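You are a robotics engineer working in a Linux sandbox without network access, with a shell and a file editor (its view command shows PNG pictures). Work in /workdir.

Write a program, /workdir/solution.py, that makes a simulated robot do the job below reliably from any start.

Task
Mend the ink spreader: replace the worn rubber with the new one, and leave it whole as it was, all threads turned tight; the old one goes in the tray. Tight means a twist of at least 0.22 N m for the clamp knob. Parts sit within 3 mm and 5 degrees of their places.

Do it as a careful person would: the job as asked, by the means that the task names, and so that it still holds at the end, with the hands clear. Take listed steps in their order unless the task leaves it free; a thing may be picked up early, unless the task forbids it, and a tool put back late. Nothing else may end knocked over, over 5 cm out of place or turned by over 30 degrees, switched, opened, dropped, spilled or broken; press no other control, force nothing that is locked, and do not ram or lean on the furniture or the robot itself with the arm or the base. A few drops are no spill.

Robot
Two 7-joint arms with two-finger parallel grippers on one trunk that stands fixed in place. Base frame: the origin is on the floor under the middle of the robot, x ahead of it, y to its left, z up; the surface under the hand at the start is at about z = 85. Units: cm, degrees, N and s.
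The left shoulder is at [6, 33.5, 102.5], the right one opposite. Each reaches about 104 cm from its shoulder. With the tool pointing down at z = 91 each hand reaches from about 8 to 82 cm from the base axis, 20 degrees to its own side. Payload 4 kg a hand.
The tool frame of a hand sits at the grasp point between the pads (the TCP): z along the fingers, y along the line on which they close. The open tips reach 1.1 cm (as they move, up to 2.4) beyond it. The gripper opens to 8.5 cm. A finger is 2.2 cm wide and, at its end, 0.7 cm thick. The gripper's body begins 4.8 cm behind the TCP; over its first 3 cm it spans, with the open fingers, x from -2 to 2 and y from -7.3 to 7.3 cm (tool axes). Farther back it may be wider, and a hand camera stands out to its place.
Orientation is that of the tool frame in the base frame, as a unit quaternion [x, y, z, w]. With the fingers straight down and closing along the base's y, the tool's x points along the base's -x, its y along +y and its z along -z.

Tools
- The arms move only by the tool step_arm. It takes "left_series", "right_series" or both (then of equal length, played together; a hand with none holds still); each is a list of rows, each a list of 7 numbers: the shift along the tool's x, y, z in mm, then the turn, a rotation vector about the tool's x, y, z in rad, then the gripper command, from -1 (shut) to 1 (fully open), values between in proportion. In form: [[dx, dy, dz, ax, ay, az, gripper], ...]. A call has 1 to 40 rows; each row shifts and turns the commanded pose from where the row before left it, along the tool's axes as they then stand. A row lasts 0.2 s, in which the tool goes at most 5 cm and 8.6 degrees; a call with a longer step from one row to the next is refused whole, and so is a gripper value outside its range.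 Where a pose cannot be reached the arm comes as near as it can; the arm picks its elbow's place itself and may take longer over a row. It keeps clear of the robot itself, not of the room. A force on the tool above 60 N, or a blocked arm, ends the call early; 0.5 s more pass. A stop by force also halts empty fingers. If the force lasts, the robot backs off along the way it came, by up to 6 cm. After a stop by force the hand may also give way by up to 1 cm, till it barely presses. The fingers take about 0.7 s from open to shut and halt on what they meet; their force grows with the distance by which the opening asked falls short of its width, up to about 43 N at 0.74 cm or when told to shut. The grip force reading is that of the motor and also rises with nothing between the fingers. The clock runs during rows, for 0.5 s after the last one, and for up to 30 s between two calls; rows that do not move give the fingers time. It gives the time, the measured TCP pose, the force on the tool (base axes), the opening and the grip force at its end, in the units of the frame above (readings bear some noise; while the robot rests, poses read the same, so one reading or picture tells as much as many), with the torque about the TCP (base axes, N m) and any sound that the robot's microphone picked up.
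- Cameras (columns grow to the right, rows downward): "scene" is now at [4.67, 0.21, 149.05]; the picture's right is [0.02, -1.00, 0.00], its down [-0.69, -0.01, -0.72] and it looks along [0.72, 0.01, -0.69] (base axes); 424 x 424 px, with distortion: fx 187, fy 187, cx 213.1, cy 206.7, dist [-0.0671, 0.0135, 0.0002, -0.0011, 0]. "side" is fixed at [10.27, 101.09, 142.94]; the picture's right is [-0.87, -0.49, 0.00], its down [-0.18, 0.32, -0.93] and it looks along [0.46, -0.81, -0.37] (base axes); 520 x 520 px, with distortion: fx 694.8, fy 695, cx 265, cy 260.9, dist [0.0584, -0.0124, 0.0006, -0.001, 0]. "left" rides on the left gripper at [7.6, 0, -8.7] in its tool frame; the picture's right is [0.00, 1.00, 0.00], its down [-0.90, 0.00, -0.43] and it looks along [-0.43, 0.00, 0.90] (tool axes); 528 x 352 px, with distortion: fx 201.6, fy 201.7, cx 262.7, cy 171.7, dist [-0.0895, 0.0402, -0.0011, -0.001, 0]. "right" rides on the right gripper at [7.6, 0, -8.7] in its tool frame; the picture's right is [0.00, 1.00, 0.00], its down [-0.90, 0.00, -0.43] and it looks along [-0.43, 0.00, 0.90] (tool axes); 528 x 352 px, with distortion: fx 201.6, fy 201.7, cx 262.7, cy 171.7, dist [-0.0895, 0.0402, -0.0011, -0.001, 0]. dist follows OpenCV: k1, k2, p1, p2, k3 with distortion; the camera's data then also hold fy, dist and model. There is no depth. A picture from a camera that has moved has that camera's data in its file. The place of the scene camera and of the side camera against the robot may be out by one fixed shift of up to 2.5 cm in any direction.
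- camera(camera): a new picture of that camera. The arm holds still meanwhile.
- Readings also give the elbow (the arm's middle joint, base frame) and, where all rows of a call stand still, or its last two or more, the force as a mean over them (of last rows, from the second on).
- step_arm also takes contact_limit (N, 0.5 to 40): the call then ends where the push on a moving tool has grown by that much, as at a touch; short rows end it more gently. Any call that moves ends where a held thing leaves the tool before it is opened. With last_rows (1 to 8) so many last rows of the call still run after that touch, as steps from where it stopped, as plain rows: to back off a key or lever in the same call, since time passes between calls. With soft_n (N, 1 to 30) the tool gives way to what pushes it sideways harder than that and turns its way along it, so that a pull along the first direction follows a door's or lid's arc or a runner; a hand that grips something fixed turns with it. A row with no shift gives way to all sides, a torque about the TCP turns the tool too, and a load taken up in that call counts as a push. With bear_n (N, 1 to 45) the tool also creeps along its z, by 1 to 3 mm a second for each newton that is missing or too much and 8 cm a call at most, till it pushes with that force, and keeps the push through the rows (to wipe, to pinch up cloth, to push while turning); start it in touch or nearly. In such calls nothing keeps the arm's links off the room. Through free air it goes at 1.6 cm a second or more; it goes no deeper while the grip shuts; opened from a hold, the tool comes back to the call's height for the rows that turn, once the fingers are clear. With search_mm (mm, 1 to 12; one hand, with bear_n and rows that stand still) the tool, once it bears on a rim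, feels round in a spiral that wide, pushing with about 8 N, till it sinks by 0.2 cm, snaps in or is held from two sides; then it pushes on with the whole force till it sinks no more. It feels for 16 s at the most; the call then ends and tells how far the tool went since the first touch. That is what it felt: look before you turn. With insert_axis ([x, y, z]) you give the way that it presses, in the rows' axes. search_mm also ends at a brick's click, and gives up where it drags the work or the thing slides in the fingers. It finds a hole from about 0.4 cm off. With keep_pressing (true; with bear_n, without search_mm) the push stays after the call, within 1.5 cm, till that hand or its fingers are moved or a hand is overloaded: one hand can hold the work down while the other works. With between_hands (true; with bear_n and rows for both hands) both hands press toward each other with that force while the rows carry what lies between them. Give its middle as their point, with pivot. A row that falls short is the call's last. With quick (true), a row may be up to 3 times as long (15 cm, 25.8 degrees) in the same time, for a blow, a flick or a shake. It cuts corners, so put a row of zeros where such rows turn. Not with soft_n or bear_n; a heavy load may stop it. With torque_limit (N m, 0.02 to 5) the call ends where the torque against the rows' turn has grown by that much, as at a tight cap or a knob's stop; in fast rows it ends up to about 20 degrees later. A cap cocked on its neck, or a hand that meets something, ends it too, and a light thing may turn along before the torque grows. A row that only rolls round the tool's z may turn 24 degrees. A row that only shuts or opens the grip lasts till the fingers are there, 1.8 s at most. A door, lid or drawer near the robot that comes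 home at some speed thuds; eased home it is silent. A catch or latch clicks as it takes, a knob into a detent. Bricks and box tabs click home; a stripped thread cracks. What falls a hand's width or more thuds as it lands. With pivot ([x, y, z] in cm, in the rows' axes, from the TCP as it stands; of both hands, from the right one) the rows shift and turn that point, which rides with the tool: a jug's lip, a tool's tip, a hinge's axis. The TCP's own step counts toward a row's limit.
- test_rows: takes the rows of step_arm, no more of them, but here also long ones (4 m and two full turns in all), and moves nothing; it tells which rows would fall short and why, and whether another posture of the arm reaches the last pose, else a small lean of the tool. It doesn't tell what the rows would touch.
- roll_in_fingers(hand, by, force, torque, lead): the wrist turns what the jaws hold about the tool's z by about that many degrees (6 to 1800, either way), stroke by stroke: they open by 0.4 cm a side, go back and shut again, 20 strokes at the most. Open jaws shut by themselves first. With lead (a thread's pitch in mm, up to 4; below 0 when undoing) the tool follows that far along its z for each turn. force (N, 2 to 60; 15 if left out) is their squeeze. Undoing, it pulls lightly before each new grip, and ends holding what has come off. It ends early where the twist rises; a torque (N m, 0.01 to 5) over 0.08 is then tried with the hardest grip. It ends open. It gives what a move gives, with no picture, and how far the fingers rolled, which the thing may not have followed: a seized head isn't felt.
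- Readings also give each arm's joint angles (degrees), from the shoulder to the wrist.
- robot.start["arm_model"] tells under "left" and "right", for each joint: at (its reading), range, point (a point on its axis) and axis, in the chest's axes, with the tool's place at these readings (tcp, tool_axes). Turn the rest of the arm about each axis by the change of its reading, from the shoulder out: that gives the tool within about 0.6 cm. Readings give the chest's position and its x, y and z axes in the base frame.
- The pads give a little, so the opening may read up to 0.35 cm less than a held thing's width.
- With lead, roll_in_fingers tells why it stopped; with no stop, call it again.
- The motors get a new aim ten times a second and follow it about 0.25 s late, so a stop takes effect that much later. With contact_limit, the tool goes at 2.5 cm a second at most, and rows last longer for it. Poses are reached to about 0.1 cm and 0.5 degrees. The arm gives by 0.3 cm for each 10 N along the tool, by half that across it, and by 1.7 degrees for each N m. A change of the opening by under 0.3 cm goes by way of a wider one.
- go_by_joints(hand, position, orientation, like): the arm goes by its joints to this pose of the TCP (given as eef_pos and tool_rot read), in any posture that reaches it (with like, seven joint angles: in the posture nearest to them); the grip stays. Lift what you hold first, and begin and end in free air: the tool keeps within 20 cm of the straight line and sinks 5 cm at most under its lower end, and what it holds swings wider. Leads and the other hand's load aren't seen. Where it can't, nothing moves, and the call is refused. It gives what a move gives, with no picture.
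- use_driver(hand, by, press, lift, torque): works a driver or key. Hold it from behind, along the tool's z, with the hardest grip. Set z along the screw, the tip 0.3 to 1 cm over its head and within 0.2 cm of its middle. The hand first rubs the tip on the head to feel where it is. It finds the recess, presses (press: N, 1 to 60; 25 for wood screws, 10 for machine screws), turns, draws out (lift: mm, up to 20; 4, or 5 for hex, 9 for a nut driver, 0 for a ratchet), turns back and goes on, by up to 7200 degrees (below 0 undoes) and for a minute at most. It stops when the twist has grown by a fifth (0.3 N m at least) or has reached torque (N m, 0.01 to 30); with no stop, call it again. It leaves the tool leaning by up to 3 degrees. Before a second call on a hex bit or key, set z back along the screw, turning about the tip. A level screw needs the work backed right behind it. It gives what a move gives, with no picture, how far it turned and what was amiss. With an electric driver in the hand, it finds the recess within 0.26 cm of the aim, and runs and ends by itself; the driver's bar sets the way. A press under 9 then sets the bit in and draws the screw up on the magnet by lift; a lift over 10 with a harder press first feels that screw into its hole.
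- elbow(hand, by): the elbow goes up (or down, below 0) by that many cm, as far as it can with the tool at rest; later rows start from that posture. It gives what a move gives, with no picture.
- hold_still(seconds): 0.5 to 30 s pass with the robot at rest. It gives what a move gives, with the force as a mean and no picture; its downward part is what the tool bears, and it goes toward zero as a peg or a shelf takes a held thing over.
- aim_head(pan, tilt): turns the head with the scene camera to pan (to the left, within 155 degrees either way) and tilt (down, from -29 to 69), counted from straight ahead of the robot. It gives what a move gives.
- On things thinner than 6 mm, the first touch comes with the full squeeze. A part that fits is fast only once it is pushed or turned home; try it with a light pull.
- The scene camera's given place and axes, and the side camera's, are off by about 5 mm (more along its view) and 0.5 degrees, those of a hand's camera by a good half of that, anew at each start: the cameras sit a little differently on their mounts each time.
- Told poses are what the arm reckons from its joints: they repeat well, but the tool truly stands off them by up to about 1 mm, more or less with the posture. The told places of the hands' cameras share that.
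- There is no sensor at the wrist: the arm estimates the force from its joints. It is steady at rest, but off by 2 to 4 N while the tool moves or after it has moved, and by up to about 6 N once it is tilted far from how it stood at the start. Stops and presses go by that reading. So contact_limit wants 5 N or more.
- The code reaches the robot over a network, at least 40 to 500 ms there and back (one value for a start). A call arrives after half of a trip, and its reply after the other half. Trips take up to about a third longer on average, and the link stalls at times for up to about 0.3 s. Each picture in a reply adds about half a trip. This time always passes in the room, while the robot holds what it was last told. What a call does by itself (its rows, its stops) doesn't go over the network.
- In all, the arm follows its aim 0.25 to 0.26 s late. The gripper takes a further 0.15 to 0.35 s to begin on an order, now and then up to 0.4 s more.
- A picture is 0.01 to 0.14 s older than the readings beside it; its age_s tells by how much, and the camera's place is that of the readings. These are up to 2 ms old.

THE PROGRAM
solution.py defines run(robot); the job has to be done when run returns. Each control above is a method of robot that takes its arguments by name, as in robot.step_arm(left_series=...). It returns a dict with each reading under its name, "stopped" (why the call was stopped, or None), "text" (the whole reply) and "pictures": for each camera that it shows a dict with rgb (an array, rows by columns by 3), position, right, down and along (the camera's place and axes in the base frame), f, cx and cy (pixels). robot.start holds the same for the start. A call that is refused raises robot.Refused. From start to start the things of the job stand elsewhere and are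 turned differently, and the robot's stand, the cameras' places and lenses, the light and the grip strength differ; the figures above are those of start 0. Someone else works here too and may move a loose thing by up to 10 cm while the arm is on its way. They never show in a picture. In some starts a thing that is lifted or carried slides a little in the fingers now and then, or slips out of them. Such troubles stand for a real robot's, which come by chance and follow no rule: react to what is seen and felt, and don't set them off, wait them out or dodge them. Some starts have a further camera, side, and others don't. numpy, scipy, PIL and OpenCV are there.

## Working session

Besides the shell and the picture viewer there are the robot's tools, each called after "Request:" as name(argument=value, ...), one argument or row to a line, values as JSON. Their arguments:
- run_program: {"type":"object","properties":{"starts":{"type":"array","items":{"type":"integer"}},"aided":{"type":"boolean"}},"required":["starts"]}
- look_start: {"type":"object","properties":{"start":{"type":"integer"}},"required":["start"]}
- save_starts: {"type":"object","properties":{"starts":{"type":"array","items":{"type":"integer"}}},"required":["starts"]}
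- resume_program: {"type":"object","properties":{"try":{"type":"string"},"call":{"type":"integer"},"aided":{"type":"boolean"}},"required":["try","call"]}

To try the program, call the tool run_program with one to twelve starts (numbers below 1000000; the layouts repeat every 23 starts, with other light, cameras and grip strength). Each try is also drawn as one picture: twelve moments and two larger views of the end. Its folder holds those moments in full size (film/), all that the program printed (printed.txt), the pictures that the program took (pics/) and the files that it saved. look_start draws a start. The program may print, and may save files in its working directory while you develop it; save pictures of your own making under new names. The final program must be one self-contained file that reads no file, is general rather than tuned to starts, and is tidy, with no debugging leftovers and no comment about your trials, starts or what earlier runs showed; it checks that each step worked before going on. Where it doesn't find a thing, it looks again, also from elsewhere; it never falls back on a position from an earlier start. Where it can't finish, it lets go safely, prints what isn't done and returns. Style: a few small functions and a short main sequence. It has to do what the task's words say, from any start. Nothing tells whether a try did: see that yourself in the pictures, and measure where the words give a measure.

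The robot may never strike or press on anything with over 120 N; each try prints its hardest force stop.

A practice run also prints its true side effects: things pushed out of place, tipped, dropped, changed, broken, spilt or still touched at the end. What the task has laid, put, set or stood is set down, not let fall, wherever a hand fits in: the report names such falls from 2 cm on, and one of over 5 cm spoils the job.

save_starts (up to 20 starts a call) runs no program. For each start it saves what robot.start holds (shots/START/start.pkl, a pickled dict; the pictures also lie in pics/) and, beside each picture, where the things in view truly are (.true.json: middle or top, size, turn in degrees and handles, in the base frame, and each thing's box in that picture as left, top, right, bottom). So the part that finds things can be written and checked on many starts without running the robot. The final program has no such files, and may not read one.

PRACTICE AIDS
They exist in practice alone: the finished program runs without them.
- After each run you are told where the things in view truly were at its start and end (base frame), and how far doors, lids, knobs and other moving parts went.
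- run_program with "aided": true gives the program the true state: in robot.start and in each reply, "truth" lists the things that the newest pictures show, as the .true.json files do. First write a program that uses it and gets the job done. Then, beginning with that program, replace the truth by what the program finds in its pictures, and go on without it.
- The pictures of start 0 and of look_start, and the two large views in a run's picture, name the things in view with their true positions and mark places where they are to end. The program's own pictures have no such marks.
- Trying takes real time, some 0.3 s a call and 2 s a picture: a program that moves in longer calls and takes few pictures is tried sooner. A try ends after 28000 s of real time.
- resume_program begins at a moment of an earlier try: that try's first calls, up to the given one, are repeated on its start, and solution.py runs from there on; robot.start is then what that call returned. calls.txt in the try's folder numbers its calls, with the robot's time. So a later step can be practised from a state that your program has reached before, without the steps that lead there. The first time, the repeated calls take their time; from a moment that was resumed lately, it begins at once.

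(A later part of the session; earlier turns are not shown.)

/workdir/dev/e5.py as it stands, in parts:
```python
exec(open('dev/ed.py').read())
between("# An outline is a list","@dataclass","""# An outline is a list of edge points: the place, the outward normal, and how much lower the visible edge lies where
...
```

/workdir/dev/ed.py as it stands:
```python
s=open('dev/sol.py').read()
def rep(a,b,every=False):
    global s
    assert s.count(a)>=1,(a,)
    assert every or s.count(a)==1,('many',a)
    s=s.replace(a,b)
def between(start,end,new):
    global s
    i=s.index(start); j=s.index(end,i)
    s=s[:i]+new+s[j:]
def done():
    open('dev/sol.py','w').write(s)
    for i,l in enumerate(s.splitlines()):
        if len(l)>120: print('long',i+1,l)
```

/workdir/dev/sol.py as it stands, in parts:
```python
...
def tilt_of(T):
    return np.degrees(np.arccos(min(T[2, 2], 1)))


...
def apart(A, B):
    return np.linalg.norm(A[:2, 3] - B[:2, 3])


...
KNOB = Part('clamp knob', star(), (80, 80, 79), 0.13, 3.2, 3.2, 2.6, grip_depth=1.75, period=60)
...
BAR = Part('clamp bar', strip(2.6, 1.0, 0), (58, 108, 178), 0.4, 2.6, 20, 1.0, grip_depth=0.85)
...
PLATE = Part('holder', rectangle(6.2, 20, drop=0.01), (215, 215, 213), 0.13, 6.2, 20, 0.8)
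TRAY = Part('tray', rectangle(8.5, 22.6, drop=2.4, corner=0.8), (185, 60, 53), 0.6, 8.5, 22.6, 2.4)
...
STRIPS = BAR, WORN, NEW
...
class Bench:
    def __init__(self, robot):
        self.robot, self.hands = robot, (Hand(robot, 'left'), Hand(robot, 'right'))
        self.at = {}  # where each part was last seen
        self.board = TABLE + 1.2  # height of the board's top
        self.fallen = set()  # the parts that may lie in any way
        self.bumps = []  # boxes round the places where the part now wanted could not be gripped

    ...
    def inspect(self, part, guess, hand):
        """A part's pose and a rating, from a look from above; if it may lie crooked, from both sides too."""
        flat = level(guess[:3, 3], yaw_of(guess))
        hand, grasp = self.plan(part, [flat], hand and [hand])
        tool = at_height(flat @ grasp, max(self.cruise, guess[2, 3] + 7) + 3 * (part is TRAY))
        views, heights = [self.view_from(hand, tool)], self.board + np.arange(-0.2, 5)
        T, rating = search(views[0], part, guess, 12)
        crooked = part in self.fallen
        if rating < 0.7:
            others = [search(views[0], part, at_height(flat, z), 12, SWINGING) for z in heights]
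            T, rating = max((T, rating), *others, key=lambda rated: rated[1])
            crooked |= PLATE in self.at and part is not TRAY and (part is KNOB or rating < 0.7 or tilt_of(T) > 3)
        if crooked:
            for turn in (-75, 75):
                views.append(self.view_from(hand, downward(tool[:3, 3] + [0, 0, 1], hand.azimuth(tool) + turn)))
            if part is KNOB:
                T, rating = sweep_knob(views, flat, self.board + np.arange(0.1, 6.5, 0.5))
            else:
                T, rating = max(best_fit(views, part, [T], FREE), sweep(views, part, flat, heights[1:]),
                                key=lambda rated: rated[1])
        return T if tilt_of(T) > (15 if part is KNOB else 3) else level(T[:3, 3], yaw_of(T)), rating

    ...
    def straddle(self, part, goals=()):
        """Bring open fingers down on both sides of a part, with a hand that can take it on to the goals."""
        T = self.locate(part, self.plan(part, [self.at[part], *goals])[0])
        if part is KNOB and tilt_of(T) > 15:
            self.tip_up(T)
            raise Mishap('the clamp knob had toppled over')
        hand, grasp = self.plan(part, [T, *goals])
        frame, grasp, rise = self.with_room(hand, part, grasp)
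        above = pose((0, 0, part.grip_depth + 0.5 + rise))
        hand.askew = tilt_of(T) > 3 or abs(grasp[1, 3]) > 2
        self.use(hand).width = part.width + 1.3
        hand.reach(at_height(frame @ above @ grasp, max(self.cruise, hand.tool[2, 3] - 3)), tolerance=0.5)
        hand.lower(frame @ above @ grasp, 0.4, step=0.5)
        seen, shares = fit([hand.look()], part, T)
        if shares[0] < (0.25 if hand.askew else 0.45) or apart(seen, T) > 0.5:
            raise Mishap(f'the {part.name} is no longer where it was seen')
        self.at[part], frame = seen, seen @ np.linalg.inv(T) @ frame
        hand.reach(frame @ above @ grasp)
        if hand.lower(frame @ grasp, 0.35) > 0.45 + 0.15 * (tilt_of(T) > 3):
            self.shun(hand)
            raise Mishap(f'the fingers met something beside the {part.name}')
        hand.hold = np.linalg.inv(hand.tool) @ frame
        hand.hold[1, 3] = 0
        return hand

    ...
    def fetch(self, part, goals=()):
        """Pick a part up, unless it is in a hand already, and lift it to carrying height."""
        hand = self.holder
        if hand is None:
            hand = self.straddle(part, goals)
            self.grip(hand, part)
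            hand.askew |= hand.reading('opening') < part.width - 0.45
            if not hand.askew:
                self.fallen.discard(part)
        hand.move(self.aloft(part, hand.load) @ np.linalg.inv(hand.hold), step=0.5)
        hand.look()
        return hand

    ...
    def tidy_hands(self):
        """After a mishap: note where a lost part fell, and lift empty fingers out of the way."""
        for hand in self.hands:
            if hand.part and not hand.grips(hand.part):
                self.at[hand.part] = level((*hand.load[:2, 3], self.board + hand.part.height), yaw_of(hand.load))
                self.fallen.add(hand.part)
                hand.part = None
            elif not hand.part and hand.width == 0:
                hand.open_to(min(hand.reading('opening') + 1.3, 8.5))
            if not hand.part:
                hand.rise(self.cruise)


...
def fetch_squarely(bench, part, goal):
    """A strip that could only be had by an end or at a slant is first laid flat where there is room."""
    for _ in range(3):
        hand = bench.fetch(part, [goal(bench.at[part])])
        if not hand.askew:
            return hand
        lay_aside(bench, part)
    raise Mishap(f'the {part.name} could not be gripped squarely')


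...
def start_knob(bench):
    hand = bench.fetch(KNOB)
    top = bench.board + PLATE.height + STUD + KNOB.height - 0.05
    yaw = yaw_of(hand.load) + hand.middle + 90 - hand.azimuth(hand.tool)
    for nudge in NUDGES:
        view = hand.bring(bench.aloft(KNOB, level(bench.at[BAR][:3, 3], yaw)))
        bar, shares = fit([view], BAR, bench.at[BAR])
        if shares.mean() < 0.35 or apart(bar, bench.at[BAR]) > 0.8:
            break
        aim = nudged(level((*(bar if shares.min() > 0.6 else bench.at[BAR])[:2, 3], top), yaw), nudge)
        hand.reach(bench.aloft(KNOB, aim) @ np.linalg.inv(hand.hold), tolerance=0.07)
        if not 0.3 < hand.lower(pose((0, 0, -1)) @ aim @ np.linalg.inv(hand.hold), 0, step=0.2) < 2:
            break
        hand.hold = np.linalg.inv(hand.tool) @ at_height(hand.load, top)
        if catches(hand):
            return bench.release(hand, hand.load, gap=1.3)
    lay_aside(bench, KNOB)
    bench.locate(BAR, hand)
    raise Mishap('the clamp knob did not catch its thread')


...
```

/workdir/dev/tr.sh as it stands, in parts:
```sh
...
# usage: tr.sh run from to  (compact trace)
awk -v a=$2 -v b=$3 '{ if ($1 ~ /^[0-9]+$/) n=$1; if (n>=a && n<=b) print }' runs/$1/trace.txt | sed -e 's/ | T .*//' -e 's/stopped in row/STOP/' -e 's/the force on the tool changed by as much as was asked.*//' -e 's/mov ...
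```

Request:
run_program(
  starts=[0,2,3],
  aided=true,
)

```text
start 0: the program ran to its end; ended at 682 s after 247 calls; force stops 0; side effects: none; picture: runs/022_start0/film.png
truly, at the start (base frame, cm): new rubber middle [72.0, -23.0, 87.4], turned -90.0 degrees; clamp bar middle [62.0, 1.0, 88.4], turned -90.0 degrees; clamp knob middle [62.0, 1.0, 90.2], turned -90.0 degrees; worn rubber middle [60.8, 1.0, 87.4], turned -90.0 degrees; tray top [73.5, 25.0, 86.6], turned -90.0 degrees; spreader holder middle [64.7, 1.0, 87.9], turned -90.0 degrees; tray middle [73.5, 25.0, 87.4], turned -90.0 degrees; spreader parts board middle [65.0, 1.0, 86.0], turned -90.0 degrees
truly, at the end (base frame, cm): new rubber middle [72.0, -23.0, 87.4], turned -90.0 degrees; clamp bar middle [61.9, 1.1, 88.4], turned -90.0 degrees; clamp knob middle [61.9, 1.1, 90.7], turned -169.0 degrees; worn rubber middle [60.7, 1.1, 87.4], turned -90.0 degrees; tray top [73.5, 25.0, 86.6], turned -90.0 degrees; small squeegee middle [53.7, 57.0, 88.4], turned -90.0 degrees; front panel of the first station middle [42.7, -68.2, 85.0], its own corners [[38.8, -52.4, 85.0], [38.4, -82.5, 85.0], [49.0, -84.9, 85.0], [50.2, -53.0, 85.0]], 100% lying open; sample screen middle [72.5, 57.0, 86.3], turned -90.0 degrees; middle panel of the first station middle [59.0, -69.7, 85.0], its own corners [[55.0, -54.1, 85.0], [54.7, -84.0, 85.0], [65.1, -86.0, 85.0], [66.4, -55.0, 85.0]], 100% lying open; tray middle [73.5, 25.0, 87.4], turned -90.0 degrees; first near wing screw middle [18.8, -69.6, 87.5], turned to 0.0 degrees (shut 0.0, open 180.0); first near register stop middle [19.3, -69.6, 84.3], slid to 0.0 (shut -4.0, open 4.0); back panel of the first station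 middle [74.6, -70.1, 85.0], its own corners [[70.6, -54.8, 85.0], [70.3, -84.4, 85.0], [80.8, -86.1, 85.0], [81.7, -55.7, 85.0]], 100% lying open
truly, parts that move: first near register stop slides from -40 (shut) to 40 (open) mm: 0 at the start, 0 to 0 on the way, 0 at the end; first near wing screw turns from 0 (shut) to 180 (open) degrees: 0 at the start, 0 to 0 on the way, 0 at the end
Trouble: the clamp knob slipped out of the fingers.
Trouble: the clamp knob had toppled over.
Trouble: the clamp knob had toppled over.
Trouble: the clamp knob slipped out of the fingers.
Trouble: the clamp knob slipped out of the fingers.
Trouble: the clamp knob slipped out of the fingers.
Trouble: the clamp knob slipped out of the fingers.
The spreader is mended.

start 2: the program ran to its end; ended at 820 s after 289 calls; force stops 0; side effects: none; picture: runs/022_start2/film.png
truly, at the start (base frame, cm): new rubber middle [72.0, -18.0, 87.4], turned -90.0 degrees; clamp bar middle [62.0, 6.0, 88.4], turned -90.0 degrees; clamp knob middle [62.0, 6.0, 90.2], turned -90.0 degrees; worn rubber middle [60.8, 6.0, 87.4], turned -90.0 degrees; tray top [73.5, 30.0, 86.6], turned -90.0 degrees; spreader holder middle [64.7, 6.0, 87.9], turned -90.0 degrees; spreader parts board middle [65.0, 6.0, 86.0], turned -90.0 degrees; tray middle [73.5, 30.0, 87.4], turned -90.0 degrees
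truly, at the end (base frame, cm): new rubber middle [72.0, -18.0, 87.4], turned -90.0 degrees; clamp bar middle [62.0, 5.9, 88.4], turned -90.0 degrees; clamp knob middle [61.9, 5.9, 90.7], turned -131.0 degrees; worn rubber middle [60.8, 5.9, 87.4], turned -90.0 degrees; tray top [73.5, 30.0, 86.6], turned -90.0 degrees; small squeegee middle [53.7, 62.0, 88.4], turned -90.0 degrees; front panel of the first station middle [42.7, -63.2, 85.0], its own corners [[38.8, -47.5, 85.0], [38.4, -77.5, 85.0], [49.0, -79.9, 85.0], [50.2, -48.1, 85.0]], 100% lying open; middle panel of the first station middle [58.9, -64.7, 85.0], its own corners [[55.0, -49.2, 85.0], [54.7, -79.0, 85.0], [65.1, -81.0, 85.0], [66.4, -50.0, 85.0]], 100% lying open; tray middle [73.5, 30.0, 87.4], turned -90.0 degrees; sample screen middle [72.5, 62.0, 86.3], turned -90.0 degrees; first near wing screw middle [18.8, -64.6, 87.5], turned to 0.0 degrees (shut 0.0, open 180.0); first near register stop middle [19.2, -64.6, 84.3], slid to 0.0 (shut -4.0, open 4.0); back panel of the first station middle [74.6, -65.2, 85.0], its own corners [[70.6, -49.8, 85.0], [70.3, -79.4, 85.0], [80.8, -81.1, 85.0], [81.7, -50.7, 85.0]], 100% lying open
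truly, parts that move: first near wing screw turns from 0 (shut) to 180 (open) degrees: 0 at the start, 0 to 0 on the way, 0 at the end; first near register stop slides from -40 (shut) to 40 (open) mm: 0 at the start, 0 to 0 on the way, 0 at the end
Trouble: the clamp knob slipped out of the fingers.
Trouble: the clamp knob slipped out of the fingers.
Trouble: the clamp knob slipped out of the fingers.
Trouble: the clamp knob had toppled over.
Trouble: the clamp knob had toppled over.
Trouble: the clamp knob slipped out of the fingers.
Trouble: the clamp knob had toppled over.
Trouble: the clamp knob had toppled over.
Trouble: the clamp knob slipped out of the fingers.
Trouble: the clamp knob had toppled over.
The spreader is mended.

start 3: the program ran to its end; ended at 892 s after 374 calls; force stops 0; side effects: none; picture: runs/022_start3/film.png
truly, at the start (base frame, cm): new rubber middle [72.0, -28.0, 87.4], turned -90.0 degrees; clamp bar middle [62.0, -4.0, 88.4], turned -90.0 degrees; clamp knob middle [62.0, -4.0, 90.2], turned -90.0 degrees; worn rubber middle [60.8, -4.0, 87.4], turned -90.0 degrees; tray top [73.5, 20.0, 86.6], turned -90.0 degrees
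truly, at the end (base frame, cm): new rubber middle [72.0, -28.0, 87.4], turned -90.0 degrees; clamp bar middle [61.9, -4.1, 88.4], turned -90.0 degrees; clamp knob middle [62.0, -4.1, 90.7], turned -130.0 degrees; worn rubber middle [60.8, -4.1, 87.4], turned -90.0 degrees; tray top [73.5, 20.0, 86.6], turned -90.0 degrees; small squeegee middle [53.7, 52.0, 88.4], turned -90.0 degrees; sample screen middle [72.5, 52.0, 86.3], turned -90.0 degrees; front panel of the first station middle [42.7, -73.2, 85.0], its own corners [[38.8, -57.5, 85.0], [38.4, -87.5, 85.0], [49.0, -89.9, 85.0], [50.2, -58.1, 85.0]], 100% lying open; middle panel of the first station middle [58.9, -74.7, 85.0], its own corners [[55.0, -59.2, 85.0], [54.7, -89.0, 85.0], [65.1, -91.0, 85.0], [66.4, -60.0, 85.0]], 100% lying open; tray middle [73.5, 20.0, 87.4], turned -90.0 degrees
truly, parts that move: first near register stop slides from -40 (shut) to 40 (open) mm: 0 at the start, 0 to 0 on the way, 0 at the end
Trouble: the clamp knob slipped out of the fingers.
Trouble: the clamp knob had toppled over.
Trouble: the clamp knob had toppled over.
Trouble: the clamp knob slipped out of the fingers.
Trouble: the clamp knob slipped out of the fingers.
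Trouble: the clamp knob slipped out of the fingers.
Trouble: the clamp knob slipped out of the fingers.
Trouble: the clamp knob slipped out of the fingers.
Trouble: the clamp knob did not catch its thread.
The spreader is mended.
```

```bash
cd /workdir; cp dev/sol.py dev/sol_v4.py; grep -h "tip_up" runs/022_start2/trace.txt | sed -e 's/move<//' -e 's/<straddle.*[a-z_] s/ s/' -e 's/<straddle[<a-z_]*//' -e 's/stopped in row/STOP/' | cut -c1-150 | head -24; grep -c SHORT runs/022*/trace.txt; for r in 0 2 3; do echo $r; grep -B3 "=> clamp knob" runs/022_start$r/trace.txt | awk '/PIC/{match($0,/knob \[[^a-z]*/); k=$1" "substr($0,RSTART,RLENGTH)} /=>/{print k, $0}' | awk '{key=$3$4$5} key!=last{print} {last=key}' | cut -c1-130; done
```

```text
139 t482 l [51.42, 15.22, 95.49] az 101 op 8.51 F [2, 2, 0] J [26, 25, 16, -101] reach<travel<tip_up   
140 t484 l [51.48, 15.22, 91.97] az 100 op 5.24 F [1, 2, 1] J [25, 28, 16, -99] reach<tip_up   
141 t487 l [51.51, 15.27, 89.01] az 100 op 5.24 F [0, 1, 1] J [24, 30, 14, -96] lower<tip_up   
142 t489 l [51.52, 15.27, 89.06] az 101 op 3.19 F [1, 1, 0] J [24, 30, 14, -97] open_to<grip<tip_up   
143 t491 l [51.48, 15.24, 95.51] az 101 op 3.19 F [1, 1, -1] J [26, 26, 16, -101] rise<tip_up   
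144 t497 l [53.68, 22.99, 94.28] az 270 op 3.19 F [0, 0, 2] J [-4, 32, -25, 67] reach<tip_up   
145 t499 l [53.71, 25.04, 92.88] az 270 op 3.19 F [2, 2, -1] J [-52, 64, -53, 116] reach<tip_up   
146 t503 l [53.7, 25.09, 89.52] az 270 op 3.19 F [2, 3, 1] J [-51, 68, -52, 119] lower<tip_up STOP 16 (left hand): the force on the tool changed by as
147 t505 l [53.69, 25.1, 89.51] az 270 op 3.19 F [2, 2, 1] J [-51, 68, -52, 119] lower<tip_up STOP 3 (left hand): the force on the tool changed by as 
148 t506 l [53.69, 25.1, 89.51] az 270 op 4.76 F [2, 3, 0] J [-51, 68, -52, 119] open_to<release<tip_up   
149 t508 l [53.64, 25.14, 95.47] az 270 op 4.76 F [1, 1, -2] J [-52, 62, -54, 114] rise<release<tip_up   
156 t524 l [54.81, 22.67, 95.39] az 285 op 8.51 F [1, 1, 2] J [7, 36, -19, 45] reach<travel<tip_up   
157 t526 l [54.85, 22.74, 92.39] az 286 op 5.24 F [0, 1, 1] J [7, 38, -19, 44] reach<tip_up   
158 t529 l [54.81, 22.75, 89.32] az 286 op 5.24 F [2, 1, 2] J [8, 40, -18, 42] lower<tip_up   
159 t531 l [54.83, 22.72, 89.39] az 286 op 3.67 F [2, 0, 1] J [8, 40, -18, 42] open_to<grip<tip_up   
160 t533 l [54.86, 22.66, 95.45] az 286 op 3.67 F [2, 0, -1] J [8, 36, -19, 45] rise<tip_up   
161 t535 l [53.67, 22.99, 94.34] az 270 op 3.67 F [1, 0, 0] J [-5, 32, -27, 65] reach<tip_up   
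162 t537 l [53.65, 25.13, 92.92] az 270 op 3.67 F [2, 1, 0] J [-53, 66, -55, 114] reach<tip_up   
163 t542 l [53.68, 25.16, 89.07] az 270 op 3.67 F [2, 1, 1] J [-52, 70, -54, 117] lower<tip_up STOP 18 (left hand): the force on the tool changed by a
164 t543 l [53.68, 25.16, 89.06] az 270 op 4.79 F [2, 1, 0] J [-52, 70, -54, 117] open_to<release<tip_up   
165 t545 l [53.64, 25.19, 95.54] az 270 op 4.79 F [2, 2, -2] J [-53, 63, -57, 112] rise<release<tip_up   
196 t613 l [53.44, 10.27, 95.51] az 200 op 8.51 F [0, 0, -1] J [7, 34, -39, 105] reach<travel<tip_up   
197 t615 l [53.35, 10.15, 91.85] az 200 op 5.24 F [1, 0, 1] J [8, 36, -37, 102] reach<tip_up   
198 t616 l [53.35, 10.14, 91.97] az 200 op 5.24 F [1, 1, 0] J [8, 36, -37, 102] reach<tip_up   
runs/022_start0/trace.txt:0
runs/022_start2/trace.txt:0
runs/022_start3/trace.txt:0
0
41 knob [62.0, 1.0, 90.2] 0.0/0        => clamp knob [62.09 0.94 91.56 | 0.3 t0 r0] 0.77
62 knob [54.2, 5.9, 87.5] 12.0/180        => clamp knob [54.35 5.90 86.33 | 131.9 t174 r-180] 0.89
90 knob [54.3, 19.3, 87.8] -70.0/90        => clamp knob [54.84 18.10 87.89 | -4.5 t91 r-154] 0.85
115 knob [53.4, 19.1, 87.5] -27.0/0        => clamp knob [53.54 19.11 88.81 | 33.1 t0 r0] 0.94
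140 knob [53.5, 18.6, 87.5] 0.0/0        => clamp knob [53.61 18.58 88.80 | 60.3 t0 r0] 0.94
161 knob [53.4, 18.0, 87.5] 1.0/0        => clamp knob [53.52 17.97 88.86 | 61.2 t0 r0] 0.87
180 knob [54.0, 17.0, 87.5] 4.0/0        => clamp knob [54.02 16.96 88.81 | 123.3 t0 r0] 0.94
204 knob [61.6, 2.5, 90.2] 151.0/0        => clamp knob [61.69 2.44 91.52 | -29.8 t0 r-0] 0.82
221 knob [64.3, 2.8, 89.0] 26.0/2        => clamp knob [64.44 2.79 90.31 | 146.7 t0 r0] 0.85
2
42 knob [62.0, 6.0, 90.2] 0.0/0        => clamp knob [61.96 5.96 91.48 | -0.4 t0 r-0] 0.76
63 knob [55.3, 19.5, 87.5] 228.0/0        => clamp knob [55.26 19.46 88.76 | 47.5 t0 r0] 0.95
92 knob [54.2, 22.1, 87.5] 236.0/0        => clamp knob [54.19 22.01 88.74 | 175.4 t0 r0] 0.95
113 knob [53.7, 23.0, 87.5] 241.0/0        => clamp knob [53.59 22.92 88.78 | -179.9 t0 r-0] 0.97
132 knob [51.6, 14.8, 87.5] 71.0/180        => clamp knob [51.63 14.88 86.33 | -50.8 t176 r180] 0.79
155 knob [54.6, 23.8, 87.8] -74.0/90        => clamp knob [54.89 22.53 87.87 | -38.2 t90 r-126] 0.82
171 knob [53.6, 24.0, 87.5] 270.0/0        => clamp knob [53.61 23.98 88.74 | 29.4 t0 r0] 0.96
189 knob [53.9, 10.4, 87.5] -9.0/180        => clamp knob [53.87 10.49 86.23 | 170.2 t179 r180] 0.78
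212 knob [54.7, 24.2, 87.8] 102.0/90        => clamp knob [54.87 22.92 87.85 | -27.8 t90 r-140] 0.79
228 knob [53.6, 24.0, 87.5] 90.0/0        => clamp knob [53.50 23.98 88.69 | 29.9 t0 r0] 0.96
245 knob [54.5, 17.0, 87.8] 176.0/90        => clamp knob [53.27 17.17 87.68 | -61.7 t92 r149] 0.66
269 knob [53.5, -12.2, 87.5] 101.0/0        => clamp knob [53.54 -12.22 88.80 | 40.3 t0 r0] 0.93
3
41 knob [62.0, -4.0, 90.2] 0.0/0        => clamp knob [62.05 -4.08 91.47 | -0.6 t0 r-0] 0.82
62 knob [54.0, -7.2, 87.5] 264.0/180        => clamp knob [54.06 -7.24 86.36 | 83.9 t176 r180] 0.87
92 knob [54.4, -22.4, 87.8] 81.0/90        => clamp knob [54.68 -21.15 87.84 | 175.7 t92 r174] 0.81
117 knob [53.3, -22.3, 87.5] 91.0/0        => clamp knob [53.41 -22.31 88.80 | 30.7 t0 r0] 0.93
140 knob [53.2, -22.1, 87.5] 97.0/0        => clamp knob [53.21 -22.10 88.77 | 96.5 t0 r0] 0.94
163 knob [53.4, -21.3, 87.5] 104.0/0        => clamp knob [53.49 -21.27 88.84 | 164.2 t0 r0] 0.94
184 knob [53.5, -21.0, 87.5] 119.0/0        => clamp knob [53.56 -21.06 88.77 | 179.1 t0 r0] 0.96
204 knob [54.9, -18.1, 87.5] 123.0/0        => clamp knob [54.95 -18.18 88.77 | -177.3 t0 r-0] 0.83
227 knob [56.0, -16.0, 87.5] 126.0/0        => clamp knob [56.09 -16.09 88.74 | -174.3 t0 r-0] 0.81
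250 knob [64.7, -4.5, 89.6] 147.0/25        => clamp knob [65.12 -4.75 90.22 | -150.0 t0 r-0] 0.60
349 knob [53.0, -20.7, 87.5] 120.0/0        => clamp knob [53.11 -20.79 88.77 | 179.2 t0 r0] 0.97
```

```bash
cd /workdir; n=$(grep -n "did not catch" runs/022_start3/trace.txt | cut -d: -f1); sed -n "$((n-135)),$((n))p" runs/022_start3/trace.txt | grep -vE "half_turn|catches|reach<start" | sed -e 's/move<//' -e 's/J \[[^]]*\]//' -e 's/| T.*\(knob [^a-z]*\).*/| \1/' -e 's/stopped in row/STOP/' | cut -c1-190 | head -50
```

```text
      search clamp knob [64.64 -3.68 88.77 | -158.4 t0 r0] 0.41
247 t670 r [61.9, -3.99, 96.84] az 35 op 8.51 F [0, 1, -2]  reach<travel<view_from<inspect<locate<straddle<fetch<start_knob   
248 PIC view_from<inspect<locate<straddle<fetch<start_knob  | knob [64.7, -4.5, 89.6] 147.0/25 
249 t675 r [61.89, -4.09, 96.71] az 185 op 8.51 F [1, 1, -1]  reach<travel<view_from<inspect<locate<straddle<fetch<start_knob   
250 PIC view_from<inspect<locate<straddle<fetch<start_knob  | knob [64.7, -4.5, 89.6] 147.0/25 
      best_fit clamp knob [65.12 -4.75 90.22 | -150.0 t2 r0] 0.6
      best_fit clamp knob [64.74 -4.48 90.12 | 67.9 t15 r-0] 0.4
      => clamp knob [65.12 -4.75 90.22 | -150.0 t0 r-0] 0.60
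251 t680 r [65.15, -4.65, 97.29] az 60 op 8.51 F [1, 1, 0]  reach<travel<view_from<inspect<locate<straddle<fetch<start_knob   
252 PIC view_from<inspect<locate<straddle<fetch<start_knob  | knob [64.7, -4.5, 89.6] 147.0/25 
      search clamp knob [65.06 -4.79 90.22 | -148.9 t0 r0] 0.76
253 t683 r [65.04, -4.79, 98.12] az 345 op 8.51 F [0, 1, 0]  reach<travel<view_from<inspect<locate<straddle<fetch<start_knob   
254 PIC view_from<inspect<locate<straddle<fetch<start_knob  | knob [64.7, -4.5, 89.6] 147.0/25 
255 t688 r [65.07, -4.81, 98.23] az 135 op 8.51 F [0, 1, 1]  reach<travel<view_from<inspect<locate<straddle<fetch<start_knob   
256 PIC view_from<inspect<locate<straddle<fetch<start_knob  | knob [64.7, -4.5, 89.6] 147.0/25 
      best_fit clamp knob [65.08 -4.69 90.40 | -149.7 t1 r0] 0.63
      best_fit clamp knob [64.83 -4.49 90.68 | 62.3 t10 r0] 0.4
      => clamp knob [65.08 -4.69 90.40 | -149.7 t0 r-0] 0.63
257 t690 r [65.11, -4.73, 95.55] az 120 op 4.52 F [0, 1, 1]  reach<straddle<fetch<start_knob   
258 t692 r [65.1, -4.63, 93.26] az 120 op 4.52 F [1, 2, -1]  lower<straddle<fetch<start_knob   
259 PIC straddle<fetch<start_knob  | knob [64.7, -4.5, 89.6] 147.0/25 
      fit clamp knob [65.10 -4.71 90.40 | -153.3 t0 r0] [0.65 0.46]
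260 t692 r [65.07, -4.72, 93.23] az 117 op 4.52 F [1, 1, 1]  reach<straddle<fetch<start_knob   
261 t695 r [65.08, -4.75, 91.05] az 117 op 4.52 F [1, 2, 1]  lower<straddle<fetch<start_knob   
262 t697 r [65.01, -4.76, 91.19] az 117 op 3.47 F [1, 0, 4]  open_to<grip<fetch<start_knob   
263 t698 r [65.05, -4.71, 93.66] az 117 op 3.47 F [0, 1, -1]  fetch<start_knob   
      best_fit clamp knob [65.04 -4.69 93.18 | -151.4 t0 r-0] 0.43
264 PIC fetch<start_knob load [65.04 -4.69 93.01 | -153.3 t0 r-0] hold [0.03, -0.0, -0.65, -0.28, -0.06, 90.08] | knob [64.8, -4.7, 92.2] 151.0/27 
265 t700 r [61.98, -4.12, 93.76] az 110 op 3.47 F [1, 1, 0]  reach<bring<start_knob   
      best_fit clamp knob [61.97 -4.09 93.21 | -160.8 t0 r-0] 0.39
266 PIC bring<start_knob load [61.97 -4.09 93.11 | -159.8 t0 r-0] hold [0.03, -0.0, -0.65, -0.28, -0.06, 90.08] | knob [61.7, -4.1, 92.2] 144.0/27 
      fit clamp bar [61.98 -4.04 88.87 | -0.3 t0 r0] [0.98 0.99]
270 t705 r [62.12, -4.1, 92.74] az 110 op 3.47 F [0, 1, 2]  lower<start_knob STOP 9 (right hand): the force on the tool changed by as much as was asked; the   
271 t706 r [62.13, -4.05, 92.74] az 110 op 3.47 F [1, 0, 2]  lower<start_knob STOP 5 (right hand): the force on the tool changed by as much as was asked; the   
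276 t720 r [62.12, -4.12, 93.84] az 110 op 3.47 F [1, 1, -1]  reach<bring<start_knob   
277 t720 r [61.93, -4.01, 93.78] az 110 op 3.47 F [1, 0, -1]  reach<bring<start_knob   
      best_fit clamp knob [61.92 -3.99 93.23 | -161.3 t0 r-0] 0.43
278 PIC bring<start_knob load [61.92 -3.99 93.15 | -159.6 t0 r-0] hold [0.03, 0.0, -0.62, -0.28, -0.06, 90.08] | knob [61.6, -4.0, 92.2] 144.0/26 
      fit clamp bar [61.97 -4.02 88.87 | -0.3 t0 r0] [0.98 0.92]
280 t724 r [62.08, -4.15, 92.75] az 110 op 3.47 F [1, 0, 0]  lower<start_knob STOP 11 (right hand): the force on the tool changed by as much as was asked; the  
281 t726 r [62.1, -4.19, 92.74] az 110 op 3.47 F [1, 0, 0]  lower<start_knob STOP 5 (right hand): the force on the tool changed by as much as was asked; the   
286 t739 r [62.04, -3.95, 93.77] az 110 op 3.47 F [2, 1, -1]  reach<bring<start_knob   
287 t740 r [62.02, -4.13, 93.69] az 110 op 3.47 F [1, 1, -1]  reach<bring<start_knob   
288 t740 r [61.99, -4.03, 93.91] az 110 op 3.47 F [0, 0, -1]  reach<bring<start_knob   
      best_fit clamp knob [61.98 -4.00 93.33 | -160.5 t0 r-0] 0.4
289 PIC bring<start_knob load [61.98 -4.00 93.29 | -160.0 t0 r-0] hold [0.03, 0.0, -0.62, -0.28, -0.06, 90.08] | knob [61.7, -4.0, 92.3] 144.0/26 
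      fit clamp bar [61.95 -4.01 88.87 | -0.3 t0 r0] [0.91 0.89]
292 t745 r [61.96, -3.78, 92.75] az 110 op 3.47 F [0, -1, 0]  lower<start_knob STOP 10 (right hand): the force on the tool changed by as much as was asked; the  
293 t746 r [61.88, -3.81, 92.79] az 110 op 3.47 F [1, 0, 0]  lower<start_knob STOP 5 (right hand): the force on the tool changed by as much as was asked; the   
298 t760 r [61.98, -4.12, 93.85] az 110 op 3.47 F [0, 0, -1]  reach<bring<start_knob   
```

```bash
cd /workdir; cat > dev/e6.py <<'E'
exec(open('dev/ed.py').read())
rep("        self.fallen = set()  # the parts that may lie in any way\n","        self.wary = False  # whether something went wrong since the last good grip, so that a part may lie in any way\n")
rep("""        crooked = part in self.fallen
        if rating < 0.7:
""","""        crooked = self.wary
        if rating < 0.7:
""")
rep("""            crooked |= PLATE in self.at and part is not TRAY and (part is KNOB or rating < 0.7 or tilt_of(T) > 3)
        if crooked:
""","""            crooked |= part is KNOB or rating < 0.7 or tilt_of(T) > 3
        if crooked and PLATE in self.at and part in (KNOB, *STRIPS):
""")
rep("""        hand.askew = tilt_of(T) > 3 or abs(grasp[1, 3]) > 2
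""","""        perched = part is KNOB and apart(T, self.at[BAR]) > 1 and T[2, 3] > self.board + KNOB.height + 0.5
        hand.askew = perched or tilt_of(T) > 3 or abs(grasp[1, 3]) > 2
""")
rep("""            if not hand.askew:
                self.fallen.discard(part)
""","""            self.wary &= hand.askew
""")
rep("""                self.fallen.add(hand.part)
""","")
rep("""        \"\"\"After a mishap: note where a lost part fell, and lift empty fingers out of the way.\"\"\"
""","""        \"\"\"After a mishap: note where a lost part fell, and lift empty fingers out of the way.\"\"\"
        self.wary = True
""")
rep("""    \"\"\"A strip that could only""","""    \"\"\"A part that could only""")
rep("""    hand = bench.fetch(KNOB)
    top =""","""    hand = fetch_squarely(bench, KNOB, lambda T: T)
    top =""")
done()
E
python dev/e6.py; cat dev/sol.py dev/wrap.py > solution.py; python -c "import solution"; rm -f trace.txt
```

```text
(no output)
```

Request:
run_program(
  starts=[101,102,103,104,105,106],
)

```text
start 101: the program ran to its end; ended at 737 s after 192 calls; force stops 0; side effects: none; picture: runs/023_start101/film.png
truly, at the start (base frame, cm): new rubber middle [72.0, -23.0, 87.4], turned -90.0 degrees; clamp bar middle [62.0, 1.0, 88.4], turned -90.0 degrees; clamp knob middle [62.0, 1.0, 90.2], turned -90.0 degrees; worn rubber middle [60.8, 1.0, 87.4], turned -90.0 degrees; tray top [73.5, 25.0, 86.6], turned -90.0 degrees; spreader holder middle [64.7, 1.0, 87.9], turned -90.0 degrees
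truly, at the end (base frame, cm): new rubber middle [60.8, 0.9, 87.4], turned -89.0 degrees; clamp bar middle [62.0, 0.9, 88.4], turned -89.0 degrees; clamp knob middle [62.0, 0.9, 90.2], turned -163.0 degrees; worn rubber middle [73.5, 24.9, 87.0], turned -90.0 degrees; tray top [73.5, 25.0, 86.6], turned -90.0 degrees; small squeegee middle [53.7, 57.0, 88.4], turned -90.0 degrees; front panel of the first station middle [42.7, -68.2, 85.0], its own corners [[38.8, -52.5, 85.0], [38.4, -82.5, 85.0], [49.0, -84.9, 85.0], [50.2, -53.1, 85.0]], 100% lying open; middle panel of the first station middle [58.9, -69.7, 85.0], its own corners [[55.0, -54.2, 85.0], [54.7, -84.0, 85.0], [65.1, -86.0, 85.0], [66.4, -55.0, 85.0]], 100% lying open; sample screen middle [72.5, 57.0, 86.3], turned -90.0 degrees; tray middle [73.5, 25.0, 87.4], turned -90.0 degrees; first near wing screw middle [18.8, -69.6, 87.5], turned to 0.0 degrees (shut 0.0, open 180.0); first near register stop middle [19.2, -69.6, 84.3], slid to 0.0 (shut -4.0, open 4.0); back panel of the first station middle [74.6, -70.2, 85.0], its own corners [[70.6, -54.8, 85.0], [70.3, -84.4, 85.0], [80.8, -86.1, 85.0], [81.7, -55.7, 85.0]], 100% lying open
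truly, parts that move: first near wing screw turns from 0 (shut) to 180 (open) degrees: 0 at the start, 0 to 0 on the way, 0 at the end; first near register stop slides from -40 (shut) to 40 (open) mm: 0 at the start, 0 to 0 on the way, 0 at the end
The spreader is mended.

start 102: the program ran to its end; ended at 805 s after 189 calls; force stops 0; side effects: none; picture: runs/023_start102/film.png
truly, at the start (base frame, cm): new rubber middle [72.0, -28.0, 87.4], turned -90.0 degrees; clamp bar middle [62.0, -4.0, 88.4], turned -90.0 degrees; clamp knob middle [62.0, -4.0, 90.2], turned -90.0 degrees; worn rubber middle [60.8, -4.0, 87.4], turned -90.0 degrees; tray top [73.5, 20.0, 86.6], turned -90.0 degrees; spreader holder middle [64.7, -4.0, 87.9], turned -90.0 degrees; spreader parts board middle [65.0, -4.0, 86.0], turned -90.0 degrees; tray middle [73.5, 20.0, 87.4], turned -90.0 degrees
truly, at the end (base frame, cm): new rubber middle [60.7, -4.1, 87.4], turned -90.0 degrees; clamp bar middle [61.9, -4.1, 88.4], turned -90.0 degrees; clamp knob middle [62.0, -4.1, 90.2], turned -103.0 degrees; worn rubber middle [73.4, 19.9, 87.0], turned -90.0 degrees; tray top [73.5, 20.0, 86.6], turned -90.0 degrees; small squeegee middle [53.7, 52.0, 88.4], turned -90.0 degrees; sample screen middle [72.5, 52.0, 86.3], turned -90.0 degrees; front panel of the first station middle [42.7, -73.2, 85.0], its own corners [[38.8, -57.5, 85.0], [38.4, -87.5, 85.0], [49.0, -89.9, 85.0], [50.2, -58.1, 85.0]], 100% lying open; middle panel of the first station middle [58.9, -74.7, 85.0], its own corners [[55.0, -59.2, 85.0], [54.7, -89.0, 85.0], [65.1, -91.0, 85.0], [66.4, -60.0, 85.0]], 100% lying open; tray middle [73.5, 20.0, 87.4], turned -90.0 degrees
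The spreader is mended.

start 103: the program ran to its end; ended at 696 s after 186 calls; force stops 0; side effects: none; picture: runs/023_start103/film.png
truly, at the start (base frame, cm): new rubber middle [72.0, -18.0, 87.4], turned -90.0 degrees; clamp bar middle [62.0, 6.0, 88.4], turned -90.0 degrees; clamp knob middle [62.0, 6.0, 90.2], turned -90.0 degrees; worn rubber middle [60.8, 6.0, 87.4], turned -90.0 degrees; tray top [73.5, 30.0, 86.6], turned -90.0 degrees; spreader holder middle [64.7, 6.0, 87.9], turned -90.0 degrees; spreader parts board middle [65.0, 6.0, 86.0], turned -90.0 degrees
truly, at the end (base frame, cm): new rubber middle [60.8, 6.1, 87.4], turned -90.0 degrees; clamp bar middle [62.0, 6.0, 88.4], turned -89.0 degrees; clamp knob middle [62.0, 6.0, 90.2], turned -147.0 degrees; worn rubber middle [73.4, 30.1, 87.0], turned -90.0 degrees; tray top [73.5, 30.0, 86.6], turned -90.0 degrees; small squeegee middle [53.7, 62.0, 88.4], turned -90.0 degrees; front panel of the first station middle [42.7, -63.2, 85.0], its own corners [[38.8, -47.5, 85.0], [38.4, -77.5, 85.0], [49.0, -79.9, 85.0], [50.2, -48.1, 85.0]], 100% lying open; middle panel of the first station middle [58.9, -64.7, 85.0], its own corners [[55.0, -49.2, 85.0], [54.7, -79.0, 85.0], [65.1, -81.0, 85.0], [66.4, -50.0, 85.0]], 100% lying open; tray middle [73.5, 30.0, 87.4], turned -90.0 degrees; sample screen middle [72.5, 62.0, 86.3], turned -90.0 degrees; first near wing screw middle [18.8, -64.6, 87.5], turned to 0.0 degrees (shut 0.0, open 180.0); first near register stop middle [19.2, -64.6, 84.3], slid to 0.0 (shut -4.0, open 4.0); back panel of the first station middle [74.6, -65.2, 85.0], its own corners [[70.6, -49.8, 85.0], [70.3, -79.4, 85.0], [80.8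, -81.1, 85.0], [81.7, -50.7, 85.0]], 100% lying open
truly, parts that move: first near wing screw turns from 0 (shut) to 180 (open) degrees: 0 at the start, 0 to 0 on the way, 0 at the end; first near register stop slides from -40 (shut) to 40 (open) mm: 0 at the start, 0 to 0 on the way, 0 at the end
The spreader is mended.

start 104: the program ran to its end; ended at 728 s after 189 calls; force stops 0; side effects: none; picture: runs/023_start104/film.png
truly, at the start (base frame, cm): new rubber middle [72.0, -13.0, 87.4], turned -90.0 degrees; clamp bar middle [62.0, 11.0, 88.4], turned -90.0 degrees; clamp knob middle [62.0, 11.0, 90.2], turned -90.0 degrees; worn rubber middle [60.8, 11.0, 87.4], turned -90.0 degrees; tray top [73.5, 35.0, 86.6], turned -90.0 degrees; spreader holder middle [64.7, 11.0, 87.9], turned -90.0 degrees; spreader parts board middle [65.0, 11.0, 86.0], turned -90.0 degrees
truly, at the end (base frame, cm): new rubber middle [60.8, 11.0, 87.4], turned -90.0 degrees; clamp bar middle [62.0, 11.0, 88.4], turned -90.0 degrees; clamp knob middle [62.0, 11.0, 90.2], turned -152.0 degrees; worn rubber middle [73.5, 35.0, 87.0], turned -90.0 degrees; tray top [73.4, 35.0, 86.6], turned -90.0 degrees; front panel of the first station middle [42.7, -58.2, 85.0], its own corners [[38.8, -42.5, 85.0], [38.4, -72.5, 85.0], [49.0, -74.9, 85.0], [50.2, -43.1, 85.0]], 100% lying open; middle panel of the first station middle [58.9, -59.7, 85.0], its own corners [[55.0, -44.2, 85.0], [54.7, -74.0, 85.0], [65.1, -76.0, 85.0], [66.4, -45.0, 85.0]], 100% lying open; small squeegee middle [53.7, 67.0, 88.4], turned -90.0 degrees; tray middle [73.4, 35.0, 87.4], turned -90.0 degrees; first near wing screw middle [18.8, -59.6, 87.5], turned to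 0.0 degrees (shut 0.0, open 180.0); first near register stop middle [19.2, -59.6, 84.3], slid to 0.0 (shut -4.0, open 4.0); back panel of the first station middle [74.6, -60.2, 85.0], its own corners [[70.6, -44.8, 85.0], [70.3, -74.4, 85.0], [80.8, -76.1, 85.0], [81.7, -45.7, 85.0]], 100% lying open; sample screen middle [72.5, 67.0, 86.3], turned -90.0 degrees; spreader holder middle [64.7, 11.0, 87.9], turned -90.0 degrees; spreader parts board middle [65.0, 11.0, 86.0], turned -90.0 degrees
truly, parts that move: first near wing screw turns from 0 (shut) to 180 (open) degrees: 0 at the start, 0 to 0 on the way, 0 at the end; first near register stop slides from -40 (shut) to 40 (open) mm: 0 at the start, 0 to 0 on the way, 0 at the end
The spreader is mended.

start 105: the program ran to its end; ended at 724 s after 205 calls; force stops 0; side effects: none; picture: runs/023_start105/film.png
truly, at the start (base frame, cm): new rubber middle [72.0, -18.0, 87.4], turned -90.0 degrees; clamp bar middle [62.0, 6.0, 88.4], turned -90.0 degrees; clamp knob middle [62.0, 6.0, 90.2], turned -90.0 degrees; worn rubber middle [60.8, 6.0, 87.4], turned -90.0 degrees; tray top [73.5, 30.0, 86.6], turned -90.0 degrees
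truly, at the end (base frame, cm): new rubber middle [60.8, 6.0, 87.4], turned -90.0 degrees; clamp bar middle [62.0, 6.0, 88.4], turned -89.0 degrees; clamp knob middle [62.0, 6.0, 90.2], turned -149.0 degrees; worn rubber middle [73.5, 30.0, 87.0], turned -90.0 degrees; tray top [73.5, 30.0, 86.6], turned -90.0 degrees; small squeegee middle [53.7, 62.0, 88.4], turned -90.0 degrees; front panel of the first station middle [42.7, -63.2, 85.0], its own corners [[38.8, -47.5, 85.0], [38.4, -77.5, 85.0], [49.0, -79.9, 85.0], [50.2, -48.1, 85.0]], 100% lying open; middle panel of the first station middle [58.9, -64.7, 85.0], its own corners [[55.0, -49.2, 85.0], [54.7, -79.0, 85.0], [65.1, -81.0, 85.0], [66.4, -50.0, 85.0]], 100% lying open; tray middle [73.5, 30.0, 87.4], turned -90.0 degrees; sample screen middle [72.5, 62.0, 86.3], turned -90.0 degrees; first near wing screw middle [18.8, -64.6, 87.5], turned to 0.0 degrees (shut 0.0, open 180.0); first near register stop middle [19.2, -64.6, 84.3], slid to 0.0 (shut -4.0, open 4.0); back panel of the first station middle [74.6, -65.2, 85.0], its own corners [[70.6, -49.8, 85.0], [70.3, -79.4, 85.0], [80.8, -81.1, 85.0], [81.7, -50.7, 85.0]], 100% lying open
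truly, parts that move: first near register stop slides from -40 (shut) to 40 (open) mm: 0 at the start, 0 to 0 on the way, 0 at the end; first near wing screw turns from 0 (shut) to 180 (open) degrees: 0 at the start, 0 to 0 on the way, 0 at the end
Trouble: the new rubber slipped out of the fingers.
The spreader is mended.

start 106: the program ran to its end; ended at 790 s after 210 calls; force stops 0; side effects: none; picture: runs/023_start106/film.png
truly, at the start (base frame, cm): new rubber middle [72.0, -23.0, 87.4], turned -90.0 degrees; clamp bar middle [62.0, 1.0, 88.4], turned -90.0 degrees; clamp knob middle [62.0, 1.0, 90.2], turned -90.0 degrees; worn rubber middle [60.8, 1.0, 87.4], turned -90.0 degrees; tray top [73.5, 25.0, 86.6], turned -90.0 degrees; spreader holder middle [64.7, 1.0, 87.9], turned -90.0 degrees; spreader parts board middle [65.0, 1.0, 86.0], turned -90.0 degrees
truly, at the end (base frame, cm): new rubber middle [60.8, 1.0, 87.4], turned -90.0 degrees; clamp bar middle [61.9, 1.0, 88.4], turned -90.0 degrees; clamp knob middle [62.0, 1.0, 90.2], turned -149.0 degrees; worn rubber middle [73.6, 25.0, 87.0], turned -90.0 degrees; tray top [73.5, 25.0, 86.6], turned -90.0 degrees; small squeegee middle [53.7, 57.0, 88.4], turned -90.0 degrees; front panel of the first station middle [42.7, -68.2, 85.0], its own corners [[38.8, -52.5, 85.0], [38.4, -82.5, 85.0], [49.0, -84.9, 85.0], [50.2, -53.1, 85.0]], 100% lying open; middle panel of the first station middle [58.9, -69.7, 85.0], its own corners [[55.0, -54.2, 85.0], [54.7, -84.0, 85.0], [65.1, -86.0, 85.0], [66.4, -55.0, 85.0]], 100% lying open; sample screen middle [72.5, 57.0, 86.3], turned -90.0 degrees; tray middle [73.5, 25.0, 87.4], turned -90.0 degrees; first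 near register stop middle [19.2, -69.6, 84.3], slid to 0.0 (shut -4.0, open 4.0); back panel of the first station middle [74.6, -70.2, 85.0], its own corners [[70.6, -54.8, 85.0], [70.3, -84.4, 85.0], [80.8, -86.1, 85.0], [81.7, -55.7, 85.0]], 100% lying open
truly, parts that move: first near register stop slides from -40 (shut) to 40 (open) mm: 0 at the start, 0 to 0 on the way, 0 at the end
Trouble: the clamp bar is no longer where it was seen.
The spreader is mended.
```

```bash
cd /workdir; cp dev/sol.py dev/sol_v5.py; for r in 101 102 103 104 105 106; do echo "-- $r"; grep "roll<tighten" runs/023_start$r/trace.txt | sed -e 's/J \[[^]]*\]//' -e 's/roll<tighten_knob<put_knob_on//' | cut -c1-230; done; grep -h "=> " runs/023_start10*/trace.txt | awk '{k=$2" "$3; if($2=="tray"||$2=="holder")k=$2; r=$NF; if(!(k in m)||r<m[k])m[k]=r; s[k]+=r; n[k]++} END{for(k in m)print k,"min",m[k],"mean",s[k]/n[k]}'; grep -h calibrate runs/023*/trace.txt | awk '{print $NF}' | tr '\n' ' '
```

```text
-- 101
183 t593 l [61.96, 0.9, 92.46] az 160 op 4.81 F [0, -1, -1]    810.0 
184 t656 l [61.91, 0.99, 92.29] az 160 op 4.81 F [1, 0, -1]    720.0 
185 t713 l [62.04, 1.03, 92.27] az 261 op 4.81 F [0, 0, -1]   the twist at the wrist rose to the torque asked for 476.0 
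186 t725 l [62.05, 1.02, 92.3] az 257 op 4.81 F [-1, -1, -1]   the twist at the wrist rose to the torque asked for 1.0 
-- 102
180 t668 r [61.99, -4.06, 92.42] az 210 op 4.75 F [0, 0, 1]    980.0 
181 t732 r [61.94, -4.05, 92.28] az 211 op 4.75 F [0, 0, 0]    720.0 
182 t775 r [61.95, -4.06, 92.3] az 321 op 4.75 F [0, 1, 0]   the twist at the wrist rose to the torque asked for 296.0 
183 t789 r [61.98, -4.04, 92.29] az 318 op 4.75 F [-1, 0, 1]   the twist at the wrist rose to the torque asked for 1.0 
-- 103
177 t553 l [62.0, 6.11, 92.43] az 160 op 4.76 F [-1, 0, -4]    810.0 
178 t616 l [62.02, 6.06, 92.26] az 160 op 4.76 F [-2, -2, -2]    720.0 
179 t673 l [62.04, 6.02, 92.1] az 278 op 4.76 F [-1, 0, -3]   the twist at the wrist rose to the torque asked for 476.0 
180 t685 l [62.04, 6.03, 92.13] az 273 op 4.76 F [-2, -2, -3]   the twist at the wrist rose to the torque asked for 1.0 
-- 104
180 t581 l [61.89, 11.01, 92.47] az 160 op 4.81 F [0, -1, 0]    810.0 
181 t645 l [61.88, 11.05, 92.4] az 160 op 4.81 F [1, -2, -1]    720.0 
182 t703 l [61.95, 10.97, 92.38] az 271 op 4.81 F [1, -2, -1]   the twist at the wrist rose to the torque asked for 476.0 
183 t716 l [61.96, 10.96, 92.39] az 269 op 4.81 F [-2, -1, -1]   the twist at the wrist rose to the torque asked for 1.0 
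-- 105
196 t584 l [62.05, 5.96, 92.6] az 160 op 4.81 F [0, 0, 0]    810.0 
197 t646 l [61.99, 6.17, 92.49] az 160 op 4.81 F [1, 2, 0]    720.0 
198 t701 l [62.02, 6.0, 92.41] az 277 op 4.81 F [0, 0, 0]   the twist at the wrist rose to the torque asked for 475.0 
199 t713 l [62.02, 5.99, 92.43] az 272 op 4.81 F [0, -1, 0]   the twist at the wrist rose to the torque asked for 1.0 
-- 106
201 t646 l [61.99, 0.92, 92.48] az 160 op 4.79 F [0, 2, 0]    810.0 
202 t708 l [61.89, 0.91, 92.3] az 160 op 4.79 F [1, 0, 0]    720.0 
203 t765 l [62.02, 0.87, 92.31] az 277 op 4.79 F [0, 1, -1]   the twist at the wrist rose to the torque asked for 475.0 
204 t778 l [62.03, 0.87, 92.33] az 272 op 4.79 F [-1, 0, 0]   the twist at the wrist rose to the torque asked for 1.0 
worn rubber min 0.79 mean 0.870556
clamp knob min 0.76 mean 0.887222
clamp bar min 0.72 mean 0.921875
new rubber min 0.74 mean 0.966923
holder min 0.85 mean 0.958571
tray min 0.97 mean 0.985
0.24 0.32 0.37 0.38 0.27 0.44 0.21 0.48 0.41 0.28 0.22 0.21 
```

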